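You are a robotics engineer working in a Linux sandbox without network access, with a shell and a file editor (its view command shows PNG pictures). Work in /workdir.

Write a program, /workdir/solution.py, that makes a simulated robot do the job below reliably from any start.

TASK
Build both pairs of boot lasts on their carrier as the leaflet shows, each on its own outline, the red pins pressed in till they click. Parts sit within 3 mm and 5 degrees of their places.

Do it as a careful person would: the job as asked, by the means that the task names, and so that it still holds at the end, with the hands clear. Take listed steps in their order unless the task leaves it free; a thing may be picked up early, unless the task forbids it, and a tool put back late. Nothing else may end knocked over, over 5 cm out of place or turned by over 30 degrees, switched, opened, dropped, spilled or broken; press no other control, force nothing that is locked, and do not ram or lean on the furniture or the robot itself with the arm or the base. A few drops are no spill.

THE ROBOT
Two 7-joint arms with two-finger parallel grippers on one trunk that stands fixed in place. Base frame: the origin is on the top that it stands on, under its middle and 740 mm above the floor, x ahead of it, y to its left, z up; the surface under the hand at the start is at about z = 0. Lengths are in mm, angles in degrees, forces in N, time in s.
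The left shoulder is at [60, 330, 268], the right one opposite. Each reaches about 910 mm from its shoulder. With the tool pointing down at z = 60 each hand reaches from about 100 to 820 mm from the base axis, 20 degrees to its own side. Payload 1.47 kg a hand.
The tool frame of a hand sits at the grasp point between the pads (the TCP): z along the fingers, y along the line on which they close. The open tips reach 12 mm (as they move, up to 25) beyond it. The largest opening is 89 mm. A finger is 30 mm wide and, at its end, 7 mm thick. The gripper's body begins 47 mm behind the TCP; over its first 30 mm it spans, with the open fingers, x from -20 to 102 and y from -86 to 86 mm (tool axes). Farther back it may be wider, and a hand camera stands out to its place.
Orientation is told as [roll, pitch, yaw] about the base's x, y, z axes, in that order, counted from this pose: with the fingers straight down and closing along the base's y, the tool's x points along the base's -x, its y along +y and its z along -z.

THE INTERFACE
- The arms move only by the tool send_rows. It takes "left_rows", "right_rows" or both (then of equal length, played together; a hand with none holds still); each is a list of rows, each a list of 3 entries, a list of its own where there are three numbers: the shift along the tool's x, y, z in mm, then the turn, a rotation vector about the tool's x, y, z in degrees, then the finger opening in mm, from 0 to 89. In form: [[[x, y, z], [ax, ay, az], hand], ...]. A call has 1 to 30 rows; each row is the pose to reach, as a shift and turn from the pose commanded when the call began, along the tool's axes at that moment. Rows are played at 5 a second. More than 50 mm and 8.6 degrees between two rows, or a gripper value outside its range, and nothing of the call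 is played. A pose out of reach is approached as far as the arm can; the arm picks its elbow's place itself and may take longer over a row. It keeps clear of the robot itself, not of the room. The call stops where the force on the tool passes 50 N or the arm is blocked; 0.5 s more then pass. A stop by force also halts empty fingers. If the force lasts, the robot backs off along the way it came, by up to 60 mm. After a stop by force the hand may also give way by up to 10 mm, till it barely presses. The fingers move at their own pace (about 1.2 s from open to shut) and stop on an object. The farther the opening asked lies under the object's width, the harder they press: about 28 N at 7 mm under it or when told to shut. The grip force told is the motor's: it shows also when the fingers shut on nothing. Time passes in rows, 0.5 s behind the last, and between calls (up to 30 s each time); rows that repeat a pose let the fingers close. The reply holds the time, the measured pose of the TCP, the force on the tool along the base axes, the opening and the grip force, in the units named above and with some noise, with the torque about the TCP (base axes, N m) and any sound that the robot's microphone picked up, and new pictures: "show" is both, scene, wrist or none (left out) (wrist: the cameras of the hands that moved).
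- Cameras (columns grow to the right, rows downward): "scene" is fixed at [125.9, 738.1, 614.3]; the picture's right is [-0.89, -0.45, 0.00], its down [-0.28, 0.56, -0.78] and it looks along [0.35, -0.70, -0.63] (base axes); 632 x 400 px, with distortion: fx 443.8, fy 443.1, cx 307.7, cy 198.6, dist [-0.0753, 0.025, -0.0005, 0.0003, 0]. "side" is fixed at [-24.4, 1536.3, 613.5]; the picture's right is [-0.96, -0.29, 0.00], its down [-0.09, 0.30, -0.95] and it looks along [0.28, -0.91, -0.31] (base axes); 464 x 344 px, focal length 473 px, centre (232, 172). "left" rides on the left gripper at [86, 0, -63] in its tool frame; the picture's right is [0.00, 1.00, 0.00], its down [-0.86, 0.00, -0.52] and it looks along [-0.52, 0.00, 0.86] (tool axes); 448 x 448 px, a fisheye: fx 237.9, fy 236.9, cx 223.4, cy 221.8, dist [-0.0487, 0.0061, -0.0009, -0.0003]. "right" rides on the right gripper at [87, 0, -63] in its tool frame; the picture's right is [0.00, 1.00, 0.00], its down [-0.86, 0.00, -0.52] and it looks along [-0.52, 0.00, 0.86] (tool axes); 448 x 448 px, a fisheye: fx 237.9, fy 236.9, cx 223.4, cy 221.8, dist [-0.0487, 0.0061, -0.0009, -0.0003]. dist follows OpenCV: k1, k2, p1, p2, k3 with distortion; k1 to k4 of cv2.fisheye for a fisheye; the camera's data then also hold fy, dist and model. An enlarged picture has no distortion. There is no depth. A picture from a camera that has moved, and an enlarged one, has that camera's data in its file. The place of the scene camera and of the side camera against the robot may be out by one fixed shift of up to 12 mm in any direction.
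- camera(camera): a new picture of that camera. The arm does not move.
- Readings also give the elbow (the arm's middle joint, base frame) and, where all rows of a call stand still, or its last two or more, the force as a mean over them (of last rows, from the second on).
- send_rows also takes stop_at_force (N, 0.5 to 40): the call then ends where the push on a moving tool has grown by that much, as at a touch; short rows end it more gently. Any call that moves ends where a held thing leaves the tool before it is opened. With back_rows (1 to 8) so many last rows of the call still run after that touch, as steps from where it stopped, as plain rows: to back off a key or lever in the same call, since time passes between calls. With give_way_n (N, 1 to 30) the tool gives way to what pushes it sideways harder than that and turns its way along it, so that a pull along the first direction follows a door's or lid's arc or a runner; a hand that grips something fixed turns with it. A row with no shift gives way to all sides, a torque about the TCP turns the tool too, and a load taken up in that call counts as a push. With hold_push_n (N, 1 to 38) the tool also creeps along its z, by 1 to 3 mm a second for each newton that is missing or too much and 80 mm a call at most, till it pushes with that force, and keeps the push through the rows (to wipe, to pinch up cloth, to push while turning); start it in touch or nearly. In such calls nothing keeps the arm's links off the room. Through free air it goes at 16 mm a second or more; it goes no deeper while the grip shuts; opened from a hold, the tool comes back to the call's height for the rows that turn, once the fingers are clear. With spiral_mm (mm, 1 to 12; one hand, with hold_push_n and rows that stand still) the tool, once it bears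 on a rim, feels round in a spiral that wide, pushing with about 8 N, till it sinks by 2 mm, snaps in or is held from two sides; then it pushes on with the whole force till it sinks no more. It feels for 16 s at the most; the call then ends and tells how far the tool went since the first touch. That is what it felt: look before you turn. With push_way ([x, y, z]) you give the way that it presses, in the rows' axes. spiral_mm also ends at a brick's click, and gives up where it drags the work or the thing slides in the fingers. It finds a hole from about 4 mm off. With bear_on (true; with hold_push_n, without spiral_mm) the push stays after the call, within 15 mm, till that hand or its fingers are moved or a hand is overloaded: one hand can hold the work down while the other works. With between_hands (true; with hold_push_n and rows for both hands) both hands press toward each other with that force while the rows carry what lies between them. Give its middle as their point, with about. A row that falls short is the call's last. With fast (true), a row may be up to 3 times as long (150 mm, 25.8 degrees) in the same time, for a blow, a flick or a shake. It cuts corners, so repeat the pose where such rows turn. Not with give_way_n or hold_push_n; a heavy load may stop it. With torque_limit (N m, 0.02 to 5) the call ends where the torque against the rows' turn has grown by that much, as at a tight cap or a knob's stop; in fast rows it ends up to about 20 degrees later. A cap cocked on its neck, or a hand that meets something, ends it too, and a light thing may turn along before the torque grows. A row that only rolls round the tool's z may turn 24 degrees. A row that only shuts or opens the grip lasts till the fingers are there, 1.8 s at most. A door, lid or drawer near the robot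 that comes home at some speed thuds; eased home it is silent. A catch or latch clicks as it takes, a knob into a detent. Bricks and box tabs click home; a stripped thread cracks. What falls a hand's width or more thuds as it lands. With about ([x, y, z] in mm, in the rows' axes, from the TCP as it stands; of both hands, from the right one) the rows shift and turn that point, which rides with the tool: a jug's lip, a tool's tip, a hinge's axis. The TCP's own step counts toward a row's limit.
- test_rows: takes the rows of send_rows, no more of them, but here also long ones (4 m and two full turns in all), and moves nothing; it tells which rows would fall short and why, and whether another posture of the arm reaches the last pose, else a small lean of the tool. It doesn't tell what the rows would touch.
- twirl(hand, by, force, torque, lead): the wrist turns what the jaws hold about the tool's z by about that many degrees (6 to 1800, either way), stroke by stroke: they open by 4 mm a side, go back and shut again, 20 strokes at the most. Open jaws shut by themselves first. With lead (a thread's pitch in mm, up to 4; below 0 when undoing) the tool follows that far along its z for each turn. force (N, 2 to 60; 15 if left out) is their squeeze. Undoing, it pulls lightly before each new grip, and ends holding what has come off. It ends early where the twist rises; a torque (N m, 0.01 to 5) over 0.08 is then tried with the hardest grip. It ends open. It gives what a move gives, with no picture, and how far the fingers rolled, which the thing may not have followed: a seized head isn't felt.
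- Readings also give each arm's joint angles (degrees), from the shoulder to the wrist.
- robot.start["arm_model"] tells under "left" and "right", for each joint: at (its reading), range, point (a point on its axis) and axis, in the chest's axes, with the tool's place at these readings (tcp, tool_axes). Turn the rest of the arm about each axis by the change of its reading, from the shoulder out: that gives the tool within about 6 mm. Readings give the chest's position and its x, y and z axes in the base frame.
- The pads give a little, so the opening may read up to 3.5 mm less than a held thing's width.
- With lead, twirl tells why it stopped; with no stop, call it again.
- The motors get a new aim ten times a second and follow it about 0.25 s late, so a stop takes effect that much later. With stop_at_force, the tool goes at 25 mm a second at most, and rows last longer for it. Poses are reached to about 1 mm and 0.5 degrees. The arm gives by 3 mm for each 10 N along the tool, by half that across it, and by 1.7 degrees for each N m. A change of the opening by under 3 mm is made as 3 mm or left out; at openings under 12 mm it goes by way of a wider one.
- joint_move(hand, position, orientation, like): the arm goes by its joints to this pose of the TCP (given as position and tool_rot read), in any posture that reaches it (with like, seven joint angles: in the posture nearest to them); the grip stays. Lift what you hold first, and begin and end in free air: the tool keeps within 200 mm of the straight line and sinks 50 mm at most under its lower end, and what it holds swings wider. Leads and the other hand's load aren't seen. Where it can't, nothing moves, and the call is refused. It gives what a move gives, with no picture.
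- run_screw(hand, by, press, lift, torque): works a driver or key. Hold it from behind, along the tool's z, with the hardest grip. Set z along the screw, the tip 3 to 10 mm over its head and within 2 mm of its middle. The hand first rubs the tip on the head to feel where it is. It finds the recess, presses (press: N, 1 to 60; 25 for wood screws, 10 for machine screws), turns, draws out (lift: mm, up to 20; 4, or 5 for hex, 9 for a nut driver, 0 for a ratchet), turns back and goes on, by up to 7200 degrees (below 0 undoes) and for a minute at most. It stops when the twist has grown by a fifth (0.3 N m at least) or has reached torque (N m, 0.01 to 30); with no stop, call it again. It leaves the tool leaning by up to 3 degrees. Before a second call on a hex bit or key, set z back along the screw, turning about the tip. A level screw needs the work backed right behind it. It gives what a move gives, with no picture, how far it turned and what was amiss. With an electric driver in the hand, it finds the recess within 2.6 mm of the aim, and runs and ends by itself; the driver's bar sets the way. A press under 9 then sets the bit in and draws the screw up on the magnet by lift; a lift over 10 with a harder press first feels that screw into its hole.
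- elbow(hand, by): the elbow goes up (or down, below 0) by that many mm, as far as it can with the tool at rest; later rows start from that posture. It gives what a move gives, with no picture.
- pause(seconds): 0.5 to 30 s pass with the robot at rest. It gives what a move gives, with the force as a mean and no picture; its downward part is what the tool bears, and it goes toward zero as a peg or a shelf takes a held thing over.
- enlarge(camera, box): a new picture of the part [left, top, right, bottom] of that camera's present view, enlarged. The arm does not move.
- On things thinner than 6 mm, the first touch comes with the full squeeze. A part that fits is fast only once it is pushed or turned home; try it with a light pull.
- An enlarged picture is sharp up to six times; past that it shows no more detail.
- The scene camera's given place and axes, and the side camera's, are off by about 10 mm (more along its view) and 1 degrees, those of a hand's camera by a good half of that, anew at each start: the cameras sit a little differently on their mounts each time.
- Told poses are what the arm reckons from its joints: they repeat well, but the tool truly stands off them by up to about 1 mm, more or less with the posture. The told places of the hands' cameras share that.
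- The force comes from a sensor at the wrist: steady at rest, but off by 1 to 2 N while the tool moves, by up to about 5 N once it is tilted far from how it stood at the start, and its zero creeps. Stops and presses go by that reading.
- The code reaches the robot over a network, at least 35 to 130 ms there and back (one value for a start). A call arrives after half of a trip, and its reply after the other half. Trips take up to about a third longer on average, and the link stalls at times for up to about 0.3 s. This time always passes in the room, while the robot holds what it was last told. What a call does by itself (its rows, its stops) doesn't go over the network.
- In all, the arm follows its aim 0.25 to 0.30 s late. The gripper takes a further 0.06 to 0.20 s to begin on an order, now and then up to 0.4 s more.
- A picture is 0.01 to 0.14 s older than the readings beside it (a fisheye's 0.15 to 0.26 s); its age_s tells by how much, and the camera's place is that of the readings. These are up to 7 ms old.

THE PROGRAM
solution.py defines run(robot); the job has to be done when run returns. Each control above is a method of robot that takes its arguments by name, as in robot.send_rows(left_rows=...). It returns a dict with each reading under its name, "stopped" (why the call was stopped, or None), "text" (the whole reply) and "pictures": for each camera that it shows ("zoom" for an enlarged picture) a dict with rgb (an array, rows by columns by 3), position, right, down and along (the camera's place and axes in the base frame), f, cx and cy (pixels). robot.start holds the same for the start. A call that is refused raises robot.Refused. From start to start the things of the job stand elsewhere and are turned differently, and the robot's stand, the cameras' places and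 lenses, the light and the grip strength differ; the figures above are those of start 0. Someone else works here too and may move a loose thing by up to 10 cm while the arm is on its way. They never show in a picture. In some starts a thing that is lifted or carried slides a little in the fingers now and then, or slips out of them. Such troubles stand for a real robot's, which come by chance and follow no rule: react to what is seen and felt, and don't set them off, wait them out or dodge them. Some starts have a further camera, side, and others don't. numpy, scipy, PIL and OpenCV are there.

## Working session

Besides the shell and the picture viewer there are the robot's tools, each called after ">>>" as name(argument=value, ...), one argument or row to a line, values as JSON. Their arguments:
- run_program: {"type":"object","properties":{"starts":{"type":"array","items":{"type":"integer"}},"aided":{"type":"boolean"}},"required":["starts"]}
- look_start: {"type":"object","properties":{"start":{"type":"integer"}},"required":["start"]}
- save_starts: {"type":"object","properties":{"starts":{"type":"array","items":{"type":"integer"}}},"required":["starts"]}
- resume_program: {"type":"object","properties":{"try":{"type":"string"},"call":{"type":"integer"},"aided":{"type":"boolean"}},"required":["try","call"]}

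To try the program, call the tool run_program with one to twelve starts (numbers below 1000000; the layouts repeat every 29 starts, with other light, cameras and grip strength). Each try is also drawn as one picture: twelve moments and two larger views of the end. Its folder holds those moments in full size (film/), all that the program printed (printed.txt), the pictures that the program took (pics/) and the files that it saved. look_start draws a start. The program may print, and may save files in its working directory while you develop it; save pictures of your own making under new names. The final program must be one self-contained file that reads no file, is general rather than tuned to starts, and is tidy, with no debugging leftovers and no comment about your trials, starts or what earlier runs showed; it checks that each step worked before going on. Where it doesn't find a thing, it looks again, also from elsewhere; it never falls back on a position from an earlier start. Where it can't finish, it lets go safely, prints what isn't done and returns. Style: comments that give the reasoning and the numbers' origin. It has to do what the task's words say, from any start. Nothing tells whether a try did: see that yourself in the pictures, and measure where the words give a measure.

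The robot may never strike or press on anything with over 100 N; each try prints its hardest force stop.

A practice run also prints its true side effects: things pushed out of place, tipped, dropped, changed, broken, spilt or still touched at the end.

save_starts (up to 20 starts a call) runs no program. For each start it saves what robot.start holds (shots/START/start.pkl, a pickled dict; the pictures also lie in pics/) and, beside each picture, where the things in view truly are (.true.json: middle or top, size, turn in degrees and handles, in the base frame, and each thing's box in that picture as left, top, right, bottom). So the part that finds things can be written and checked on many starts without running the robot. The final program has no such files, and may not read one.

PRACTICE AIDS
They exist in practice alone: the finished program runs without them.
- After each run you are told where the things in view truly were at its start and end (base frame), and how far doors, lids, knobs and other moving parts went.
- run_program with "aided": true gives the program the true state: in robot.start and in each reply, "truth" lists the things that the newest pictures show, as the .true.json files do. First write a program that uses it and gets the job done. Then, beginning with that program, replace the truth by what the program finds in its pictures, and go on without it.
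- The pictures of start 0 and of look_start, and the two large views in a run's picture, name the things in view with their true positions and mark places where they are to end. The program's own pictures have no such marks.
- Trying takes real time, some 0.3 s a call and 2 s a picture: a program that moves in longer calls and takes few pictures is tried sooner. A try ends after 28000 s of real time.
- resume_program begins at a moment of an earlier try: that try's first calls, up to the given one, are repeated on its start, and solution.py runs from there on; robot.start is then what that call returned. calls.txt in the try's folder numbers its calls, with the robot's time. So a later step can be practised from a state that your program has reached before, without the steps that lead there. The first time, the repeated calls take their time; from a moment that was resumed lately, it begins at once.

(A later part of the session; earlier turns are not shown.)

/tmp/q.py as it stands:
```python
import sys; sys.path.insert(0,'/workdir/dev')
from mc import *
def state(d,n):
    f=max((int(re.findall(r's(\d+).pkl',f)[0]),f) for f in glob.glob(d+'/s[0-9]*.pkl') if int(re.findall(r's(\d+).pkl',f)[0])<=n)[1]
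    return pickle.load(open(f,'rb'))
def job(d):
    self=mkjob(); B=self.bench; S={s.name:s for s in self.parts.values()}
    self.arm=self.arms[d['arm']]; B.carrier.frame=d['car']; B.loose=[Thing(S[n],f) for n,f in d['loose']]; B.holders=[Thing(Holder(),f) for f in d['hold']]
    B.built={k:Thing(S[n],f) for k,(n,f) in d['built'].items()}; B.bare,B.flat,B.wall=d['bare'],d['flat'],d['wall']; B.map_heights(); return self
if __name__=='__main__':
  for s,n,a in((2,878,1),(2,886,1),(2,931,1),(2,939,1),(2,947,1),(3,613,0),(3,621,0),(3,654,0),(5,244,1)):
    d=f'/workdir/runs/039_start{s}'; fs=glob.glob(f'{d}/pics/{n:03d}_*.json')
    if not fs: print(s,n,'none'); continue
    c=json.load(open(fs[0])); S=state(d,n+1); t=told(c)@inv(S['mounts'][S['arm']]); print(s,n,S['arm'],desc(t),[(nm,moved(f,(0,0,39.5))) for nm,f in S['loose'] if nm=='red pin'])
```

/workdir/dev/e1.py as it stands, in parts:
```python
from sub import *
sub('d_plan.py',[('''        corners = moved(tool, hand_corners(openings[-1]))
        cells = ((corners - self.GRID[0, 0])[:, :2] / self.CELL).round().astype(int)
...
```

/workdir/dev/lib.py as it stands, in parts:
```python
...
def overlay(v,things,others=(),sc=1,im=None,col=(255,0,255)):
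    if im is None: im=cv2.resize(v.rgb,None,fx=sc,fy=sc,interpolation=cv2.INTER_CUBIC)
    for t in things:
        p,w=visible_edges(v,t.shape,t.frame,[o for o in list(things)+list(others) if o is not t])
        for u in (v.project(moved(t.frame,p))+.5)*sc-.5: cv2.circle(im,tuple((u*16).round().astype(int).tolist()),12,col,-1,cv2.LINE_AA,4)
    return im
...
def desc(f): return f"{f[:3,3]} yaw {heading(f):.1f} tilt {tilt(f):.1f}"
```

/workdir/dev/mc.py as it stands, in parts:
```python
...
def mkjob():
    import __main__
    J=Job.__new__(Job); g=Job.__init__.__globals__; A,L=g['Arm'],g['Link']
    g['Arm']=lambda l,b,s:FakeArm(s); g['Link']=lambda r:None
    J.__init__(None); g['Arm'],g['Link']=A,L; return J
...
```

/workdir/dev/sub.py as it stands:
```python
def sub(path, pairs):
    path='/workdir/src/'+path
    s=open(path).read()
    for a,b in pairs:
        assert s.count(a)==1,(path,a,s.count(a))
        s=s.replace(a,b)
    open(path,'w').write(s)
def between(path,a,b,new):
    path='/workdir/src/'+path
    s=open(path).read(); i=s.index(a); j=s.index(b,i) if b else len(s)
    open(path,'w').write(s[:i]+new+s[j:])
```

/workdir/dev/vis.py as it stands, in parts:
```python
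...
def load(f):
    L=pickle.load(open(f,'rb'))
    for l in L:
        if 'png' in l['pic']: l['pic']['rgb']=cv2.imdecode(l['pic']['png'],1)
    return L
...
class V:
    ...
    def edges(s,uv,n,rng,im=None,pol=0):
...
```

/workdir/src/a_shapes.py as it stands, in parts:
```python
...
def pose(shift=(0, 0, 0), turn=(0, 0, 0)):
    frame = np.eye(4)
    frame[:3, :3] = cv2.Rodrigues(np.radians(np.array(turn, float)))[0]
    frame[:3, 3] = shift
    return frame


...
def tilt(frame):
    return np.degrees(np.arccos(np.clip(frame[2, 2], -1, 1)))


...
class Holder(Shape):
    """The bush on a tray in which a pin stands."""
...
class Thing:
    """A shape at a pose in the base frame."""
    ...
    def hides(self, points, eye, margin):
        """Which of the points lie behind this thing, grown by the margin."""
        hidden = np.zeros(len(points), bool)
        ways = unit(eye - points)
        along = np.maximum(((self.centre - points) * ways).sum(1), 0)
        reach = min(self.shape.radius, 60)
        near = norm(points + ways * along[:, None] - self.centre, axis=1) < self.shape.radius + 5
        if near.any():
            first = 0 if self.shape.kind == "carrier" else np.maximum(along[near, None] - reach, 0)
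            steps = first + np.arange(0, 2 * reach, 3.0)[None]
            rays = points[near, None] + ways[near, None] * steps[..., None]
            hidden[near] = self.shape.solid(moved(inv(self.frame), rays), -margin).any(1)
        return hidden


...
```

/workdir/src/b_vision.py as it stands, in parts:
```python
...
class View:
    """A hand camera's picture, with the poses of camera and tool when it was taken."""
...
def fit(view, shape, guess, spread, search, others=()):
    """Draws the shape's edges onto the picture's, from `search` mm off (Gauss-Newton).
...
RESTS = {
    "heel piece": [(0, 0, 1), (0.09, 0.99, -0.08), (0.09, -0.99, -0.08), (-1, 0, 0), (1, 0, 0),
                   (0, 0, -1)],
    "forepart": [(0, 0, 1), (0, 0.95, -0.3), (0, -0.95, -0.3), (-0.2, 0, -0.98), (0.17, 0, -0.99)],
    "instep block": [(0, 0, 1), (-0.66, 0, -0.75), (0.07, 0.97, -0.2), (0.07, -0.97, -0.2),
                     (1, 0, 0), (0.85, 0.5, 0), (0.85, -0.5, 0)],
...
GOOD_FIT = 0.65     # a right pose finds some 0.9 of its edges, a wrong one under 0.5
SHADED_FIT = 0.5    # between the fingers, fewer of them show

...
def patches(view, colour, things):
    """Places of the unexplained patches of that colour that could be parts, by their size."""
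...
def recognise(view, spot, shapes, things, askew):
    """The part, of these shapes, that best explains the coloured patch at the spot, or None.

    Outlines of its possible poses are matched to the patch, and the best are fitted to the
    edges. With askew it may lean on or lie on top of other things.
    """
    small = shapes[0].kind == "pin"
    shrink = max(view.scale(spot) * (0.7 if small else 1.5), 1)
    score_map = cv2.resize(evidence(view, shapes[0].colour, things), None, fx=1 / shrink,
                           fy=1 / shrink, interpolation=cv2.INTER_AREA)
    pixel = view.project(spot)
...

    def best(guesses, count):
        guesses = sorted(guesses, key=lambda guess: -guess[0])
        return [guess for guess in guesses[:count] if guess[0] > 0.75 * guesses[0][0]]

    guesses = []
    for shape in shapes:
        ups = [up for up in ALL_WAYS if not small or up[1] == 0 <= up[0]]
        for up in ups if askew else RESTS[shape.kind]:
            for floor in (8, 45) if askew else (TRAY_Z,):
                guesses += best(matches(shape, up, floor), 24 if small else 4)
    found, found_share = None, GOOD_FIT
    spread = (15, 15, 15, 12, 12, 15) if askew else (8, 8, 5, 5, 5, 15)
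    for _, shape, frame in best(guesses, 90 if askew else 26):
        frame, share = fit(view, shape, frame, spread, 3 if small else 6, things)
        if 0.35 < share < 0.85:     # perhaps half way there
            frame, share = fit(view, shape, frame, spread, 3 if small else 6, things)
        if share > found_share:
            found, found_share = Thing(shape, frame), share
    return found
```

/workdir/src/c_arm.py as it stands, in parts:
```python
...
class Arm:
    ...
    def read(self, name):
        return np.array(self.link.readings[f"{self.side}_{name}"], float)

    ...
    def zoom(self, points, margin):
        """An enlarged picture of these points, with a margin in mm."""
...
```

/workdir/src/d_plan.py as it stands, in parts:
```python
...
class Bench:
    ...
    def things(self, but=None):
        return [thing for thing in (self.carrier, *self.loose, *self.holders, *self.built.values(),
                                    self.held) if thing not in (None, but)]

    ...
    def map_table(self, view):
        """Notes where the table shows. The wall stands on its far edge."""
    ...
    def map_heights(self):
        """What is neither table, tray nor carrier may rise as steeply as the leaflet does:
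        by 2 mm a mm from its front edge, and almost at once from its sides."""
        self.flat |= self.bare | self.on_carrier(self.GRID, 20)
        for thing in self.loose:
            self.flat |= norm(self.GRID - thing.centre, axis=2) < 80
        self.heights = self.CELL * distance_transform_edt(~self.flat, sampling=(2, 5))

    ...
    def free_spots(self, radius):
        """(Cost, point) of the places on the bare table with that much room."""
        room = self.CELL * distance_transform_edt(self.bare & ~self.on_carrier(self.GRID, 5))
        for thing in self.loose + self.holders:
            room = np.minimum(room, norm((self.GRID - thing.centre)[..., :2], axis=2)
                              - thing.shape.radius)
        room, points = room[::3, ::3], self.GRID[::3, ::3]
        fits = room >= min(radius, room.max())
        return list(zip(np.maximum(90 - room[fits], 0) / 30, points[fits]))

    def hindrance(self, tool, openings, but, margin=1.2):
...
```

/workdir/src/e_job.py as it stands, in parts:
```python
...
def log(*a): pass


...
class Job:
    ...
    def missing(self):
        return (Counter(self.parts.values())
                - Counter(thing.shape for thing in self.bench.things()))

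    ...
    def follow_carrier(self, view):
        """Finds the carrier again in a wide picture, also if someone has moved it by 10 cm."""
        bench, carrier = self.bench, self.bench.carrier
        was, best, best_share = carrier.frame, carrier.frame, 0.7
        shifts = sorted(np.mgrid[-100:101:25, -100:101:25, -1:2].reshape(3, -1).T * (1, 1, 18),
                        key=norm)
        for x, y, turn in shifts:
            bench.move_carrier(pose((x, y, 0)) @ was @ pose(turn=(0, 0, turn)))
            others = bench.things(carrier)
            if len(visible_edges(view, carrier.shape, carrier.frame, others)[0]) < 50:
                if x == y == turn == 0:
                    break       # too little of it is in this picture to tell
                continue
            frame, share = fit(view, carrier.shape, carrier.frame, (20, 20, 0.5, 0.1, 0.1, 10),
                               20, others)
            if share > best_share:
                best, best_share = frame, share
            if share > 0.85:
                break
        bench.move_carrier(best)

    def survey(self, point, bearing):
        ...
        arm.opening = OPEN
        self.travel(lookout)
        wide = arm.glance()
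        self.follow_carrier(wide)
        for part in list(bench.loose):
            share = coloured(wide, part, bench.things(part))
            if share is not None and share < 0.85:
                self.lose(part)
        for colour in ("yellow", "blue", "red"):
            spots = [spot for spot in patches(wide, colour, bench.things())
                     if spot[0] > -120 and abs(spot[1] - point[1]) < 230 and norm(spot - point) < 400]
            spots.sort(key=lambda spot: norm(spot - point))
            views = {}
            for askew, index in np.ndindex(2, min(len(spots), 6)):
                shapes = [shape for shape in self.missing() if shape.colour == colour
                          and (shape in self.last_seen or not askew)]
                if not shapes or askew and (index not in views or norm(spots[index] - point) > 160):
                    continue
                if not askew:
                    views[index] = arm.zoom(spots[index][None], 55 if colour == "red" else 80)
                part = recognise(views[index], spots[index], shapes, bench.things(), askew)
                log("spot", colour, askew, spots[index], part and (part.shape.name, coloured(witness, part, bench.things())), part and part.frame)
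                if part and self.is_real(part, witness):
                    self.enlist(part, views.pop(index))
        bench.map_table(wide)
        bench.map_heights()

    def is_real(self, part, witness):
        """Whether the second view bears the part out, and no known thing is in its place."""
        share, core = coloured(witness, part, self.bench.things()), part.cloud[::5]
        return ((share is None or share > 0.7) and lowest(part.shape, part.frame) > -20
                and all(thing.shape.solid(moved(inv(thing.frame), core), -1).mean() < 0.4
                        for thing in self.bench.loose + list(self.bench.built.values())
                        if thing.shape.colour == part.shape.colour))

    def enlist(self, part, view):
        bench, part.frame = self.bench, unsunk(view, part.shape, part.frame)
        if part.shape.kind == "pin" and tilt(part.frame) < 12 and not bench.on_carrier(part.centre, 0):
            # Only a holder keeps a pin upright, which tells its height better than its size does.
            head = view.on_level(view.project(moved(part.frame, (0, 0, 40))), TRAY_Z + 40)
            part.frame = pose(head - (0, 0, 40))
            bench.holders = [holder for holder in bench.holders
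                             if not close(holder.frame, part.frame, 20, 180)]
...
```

View /tmp/m.png

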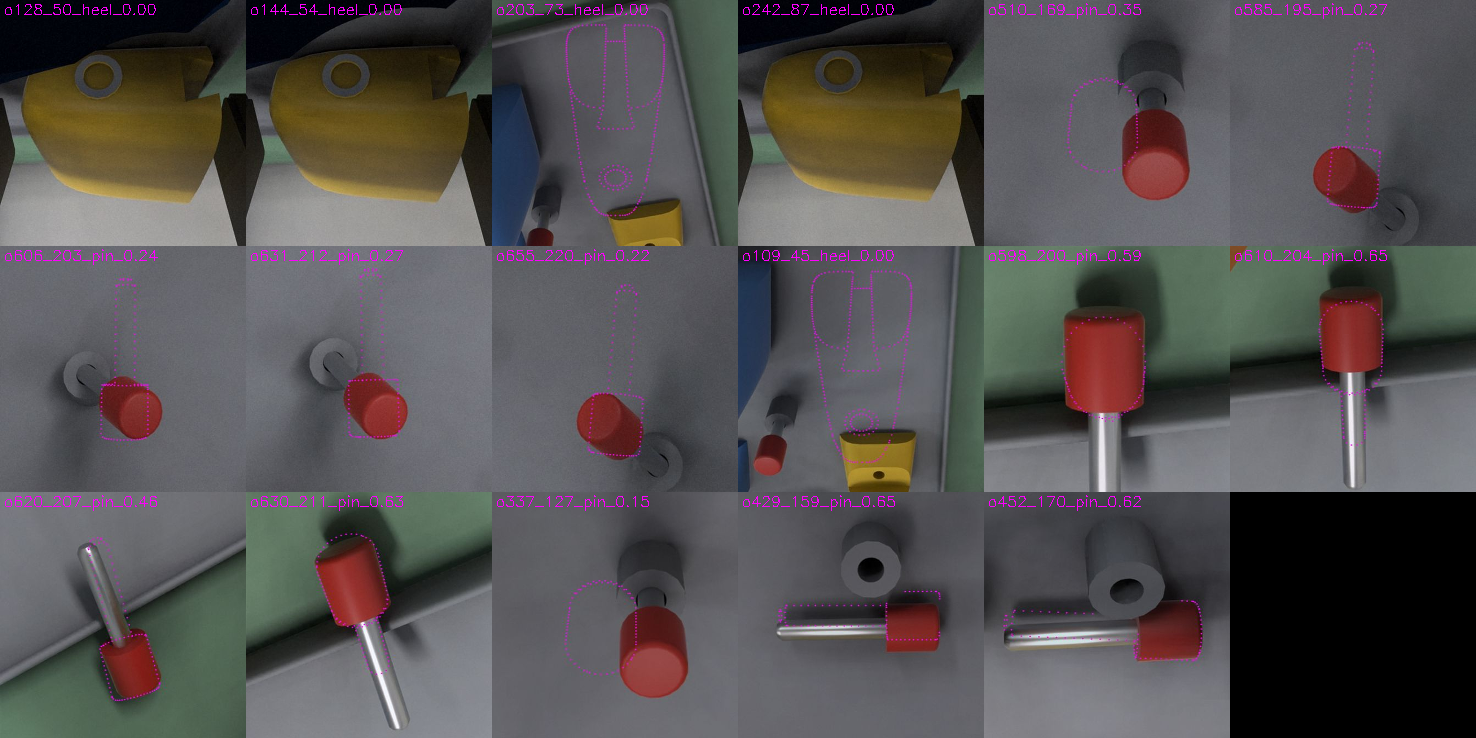

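```bash
cd /workdir/dev; cat > /tmp/r2.py <<'E'
exec(open('/tmp/r.py').read().split("if __name__")[0]+'if __name__")[0])') if 0 else None
exec(open('/tmp/q.py').read().split("if __name__")[0])
def loadv(f):
    d=pickle.load(open(f,'rb')); v=View.__new__(View); v.__dict__.update(d['view']); v.rgb=cv2.imdecode(d['png'],1)
    v.hsv=cv2.cvtColor(cv2.GaussianBlur(v.rgb,(0,0),.8),cv2.COLOR_RGB2HSV); v.blurs,v.masks={}, {}; return v,d
r='/workdir/runs/047_start6'; ims=[]; g=recognise.__globals__; f0=g['fit']; rec=[]
def f1(*a,**k):
    o=f0(*a,**k); rec.append((o[1],tilt(o[0]))); return o
g['fit']=f1; J=None
for f in sorted(glob.glob(r+'/v*.pkl')):
    n=int(f[-7:-4]); v,d=loadv(f)
    if d['shapes']!=['red pin'] or not 510<n<670 or d['spot'][0]>500: continue
    J=job(state(r,n)); B=J.bench; sh=J.parts['pin',0]; S={s.name:s for s in J.parts.values()}; S.update(holder=Holder(),carrier=B.carrier.shape)
    T=[Thing(S[a],b) for a,b in d['things']]; rec.clear(); p=recognise(v,d['spot'],[sh],T,False)
    print(n,p and round(tilt(p.frame)),'standing',max([round(s,2) for s,t in rec if t<20],default=None),'lying',max([round(s,2) for s,t in rec if 60<t<120],default=None),len(rec))
    ims.append(cv2.resize(overlay(v,[p] if p else []),(280,280)))
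ims=(ims+[ims[0]*0]*10)[:10]; cv2.imwrite('/tmp/m.png',np.vstack([np.hstack(ims[i:i+5]) for i in(0,5)])[:,:,::-1])
E
python3 /tmp/r2.py
```

```text
515 6 standing 0.89 lying 0.77 28
516 1 standing 0.88 lying 0.71 23
538 33 standing 0.69 lying 0.75 28
543 51 standing None lying 0.65 30
549 81 standing 0.33 lying 0.7 22
590 92 standing 0.46 lying 0.76 32
595 61 standing None lying 0.73 25
601 103 standing 0.33 lying 0.69 25
613 103 standing 0.74 lying 0.77 29
618 57 standing None lying 0.68 27
626 95 standing 0.32 lying 0.73 23
638 85 standing 0.69 lying 0.73 29
643 58 standing None lying 0.63 24
649 79 standing 0.28 lying 0.69 23
660 91 standing 0.43 lying 0.73 33
665 61 standing None lying 0.72 27
```

View /tmp/m.png

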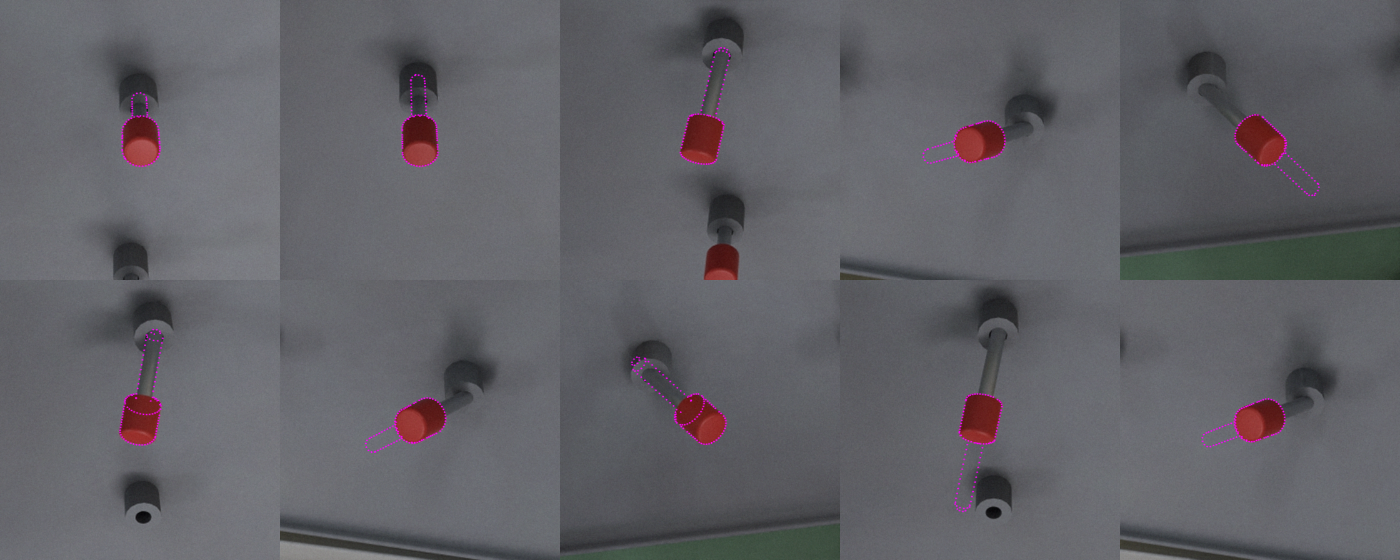

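```bash
cd /workdir/dev; python3 - <<'E'
from sub import *
sub('a_shapes.py',[('''            steps = first + np.arange(0, 2 * reach, 3.0)[None]
''','''            steps = np.minimum(first + np.arange(0, 2 * reach, 3.0),
                               norm(eye - points[near], axis=1, keepdims=True))
''')])
sub('b_vision.py',[
('''SHADED_FIT = 0.5 ''','''SURE_FIT = 0.85
SHADED_FIT = 0.5 '''),
('''    """The part, of these shapes, that best explains the coloured patch at the spot, or None.
''','''    """The part (or None), of these shapes, that best explains the patch at the spot, and its fit.
'''),
('''        for up in ups if askew else RESTS[shape.kind]:''','''        for up in RESTS[shape.kind] + ups * askew:'''),
("if 0.35 < share < 0.85:     # perhaps","if 0.35 < share < SURE_FIT:     # perhaps"),
('''share
    return found
''','''share
    return found, found_share
''')])
sub('d_plan.py',[('''        room, points = room[::3, ::3], self.GRID[::3, ::3]
        fits = room >= min(radius, room.max())
        return list(zip(np.maximum(90 - room[fits], 0) / 30, points[fits]))
''','''        # A part may topple or roll, so it is best kept far from the leaflet and the table's edges.
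        safe = self.CELL * distance_transform_edt(self.flat)
        cost = np.maximum(90 - room, 0) / 30 + np.maximum(150 - safe, 0) / 40
        fits = room[::3, ::3] >= min(radius, room[::3, ::3].max())
        return list(zip(cost[::3, ::3][fits], self.GRID[::3, ::3][fits]))
''')])
sub('e_job.py',[("            if share > 0.85:\n                break\n        bench.move_carrier","            if share > SURE_FIT:\n                break\n        bench.move_carrier")])
between('e_job.py','''        for colour in ("yellow", "blue", "red"):
            spots =''','''    def is_real''','''        for colour in ("yellow", "blue", "red"):
            self.identify(colour, point, wide, witness)
        bench.map_table(wide)
        bench.map_heights()

    def identify(self, colour, point, wide, witness):
        """Makes out the missing parts among the patches of that colour round the point.

        First come those that lie flat; one that went missing here is then tried in any pose.
        """
        spots = [spot for spot in patches(wide, colour, self.bench.things())
                 if spot[0] > -120 and abs(spot[1] - point[1]) < 230 and norm(spot - point) < 400]
        unsure = []
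        for spot in sorted(spots, key=lambda spot: norm(spot - point))[:6]:
            shapes = [shape for shape in self.missing() if shape.colour == colour]
            if shapes:
                view = self.arm.zoom(spot[None], 55 if colour == "red" else 80)
                part, share = recognise(view, spot, shapes, self.bench.things(), False)
                log("spot", colour, 0, spot, share, part and part.shape.name, part and part.frame)
                near = norm(spot - point) < 160
                if (part and self.is_real(part, witness)
                        and not (near and part.shape in self.last_seen and share < SURE_FIT)):
                    self.enlist(part, view)
                elif near:
                    unsure.append((view, spot))
        for view, spot in unsure:
            shapes = [shape for shape in self.missing()
                      if shape.colour == colour and shape in self.last_seen]
            part = shapes and recognise(view, spot, shapes, self.bench.things(), True)[0]
            log("spot", colour, 1, spot, part and part.shape.name, part and part.frame)
            if part and self.is_real(part, witness):
                self.enlist(part, view)

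''')
E
cat > /tmp/r3.py <<'E'
exec(open('/tmp/r2.py').read().split("\n",1)[1].split("r='/workdir/runs")[0])
ims=[]; J=mkjob(); S={s.name:s for s in J.parts.values()}; S.update(holder=Holder(),carrier=J.bench.carrier.shape)
for r,lo,hi in (('047_start6',530,670),('046_start8',585,635),('046_start5',415,455)):
  for f in sorted(glob.glob(f'/workdir/runs/{r}/v*.pkl')):
    n=int(f[-7:-4]); v,d=loadv(f)
    if d['shapes']!=['red pin'] or not lo<n<hi or d['spot'][0]>560: continue
    T=[Thing(S[a],b) for a,b in d['things']]; p,s=recognise(v,d['spot'],[S['red pin']],T,False); t=time.time(); q,u=recognise(v,d['spot'],[S['red pin']],T,True)
    if p or q: print(n,p and round(tilt(p.frame)),round(s,2),'askew',q and desc(q.frame),round(u,2),round(time.time()-t)); ims.append(cv2.resize(overlay(v,[p if s>.85 else q or p]),(200,200)))
ims=(ims+[ims[0]*0]*21)[:21]; cv2.imwrite('/tmp/m.png',np.vstack([np.hstack(ims[i:i+7]) for i in(0,7,14)])[:,:,::-1])
E
python3 /tmp/r3.py
```

```text
538 33 0.99 askew [417.09 226.12  12.33] yaw -37.7 tilt 34.3 1.0 2
543 51 0.7 askew [420.49 224.03  15.18] yaw -52.7 tilt 35.6 1.0 2
549 81 0.7 askew [420.59 229.67  13.51] yaw -16.6 tilt 34.2 0.98 2
590 92 0.76 askew [417.32 225.7   12.78] yaw 2.1 tilt 34.8 1.0 2
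595 61 0.73 askew [427.24 222.96   8.44] yaw -1.0 tilt 42.5 1.0 2
601 103 0.69 askew [420.83 227.95  14.47] yaw -10.3 tilt 35.0 0.94 2
613 103 0.77 askew [416.9  225.82  12.98] yaw -23.9 tilt 34.8 1.0 2
618 57 0.75 askew [420.34 223.42  14.75] yaw -14.7 tilt 36.1 1.0 2
626 95 0.73 askew [419.98 229.01  14.29] yaw 15.6 tilt 34.0 0.99 2
638 85 0.73 askew [416.97 225.52  12.67] yaw -21.2 tilt 34.6 1.0 2
643 58 0.71 askew [421.44 223.07  13.71] yaw -10.0 tilt 37.0 1.0 2
649 79 0.69 askew [420.85 228.36  13.17] yaw -29.2 tilt 35.6 0.96 2
660 91 0.73 askew [417.33 225.39  12.62] yaw -16.1 tilt 34.8 1.0 2
665 61 0.72 askew [420.89 223.11  14.71] yaw -8.0 tilt 36.3 0.99 2
603 80 0.77 askew [398.92 326.6   23.32] yaw -89.2 tilt 114.5 0.92 2
617 79 0.76 askew [397.9  326.85  22.25] yaw -85.8 tilt 114.4 0.93 2
627 80 0.75 askew [398.27 327.15  22.76] yaw -90.3 tilt 114.2 0.91 2
434 88 0.77 askew [374.71 228.74   9.44] yaw 178.2 tilt 91.0 0.96 2
439 None 0.65 askew [417.1  233.33   8.83] yaw -55.5 tilt 25.8 0.68 2
445 88 0.87 askew [377.02 231.47   8.1 ] yaw 177.9 tilt 88.2 0.92 2
```

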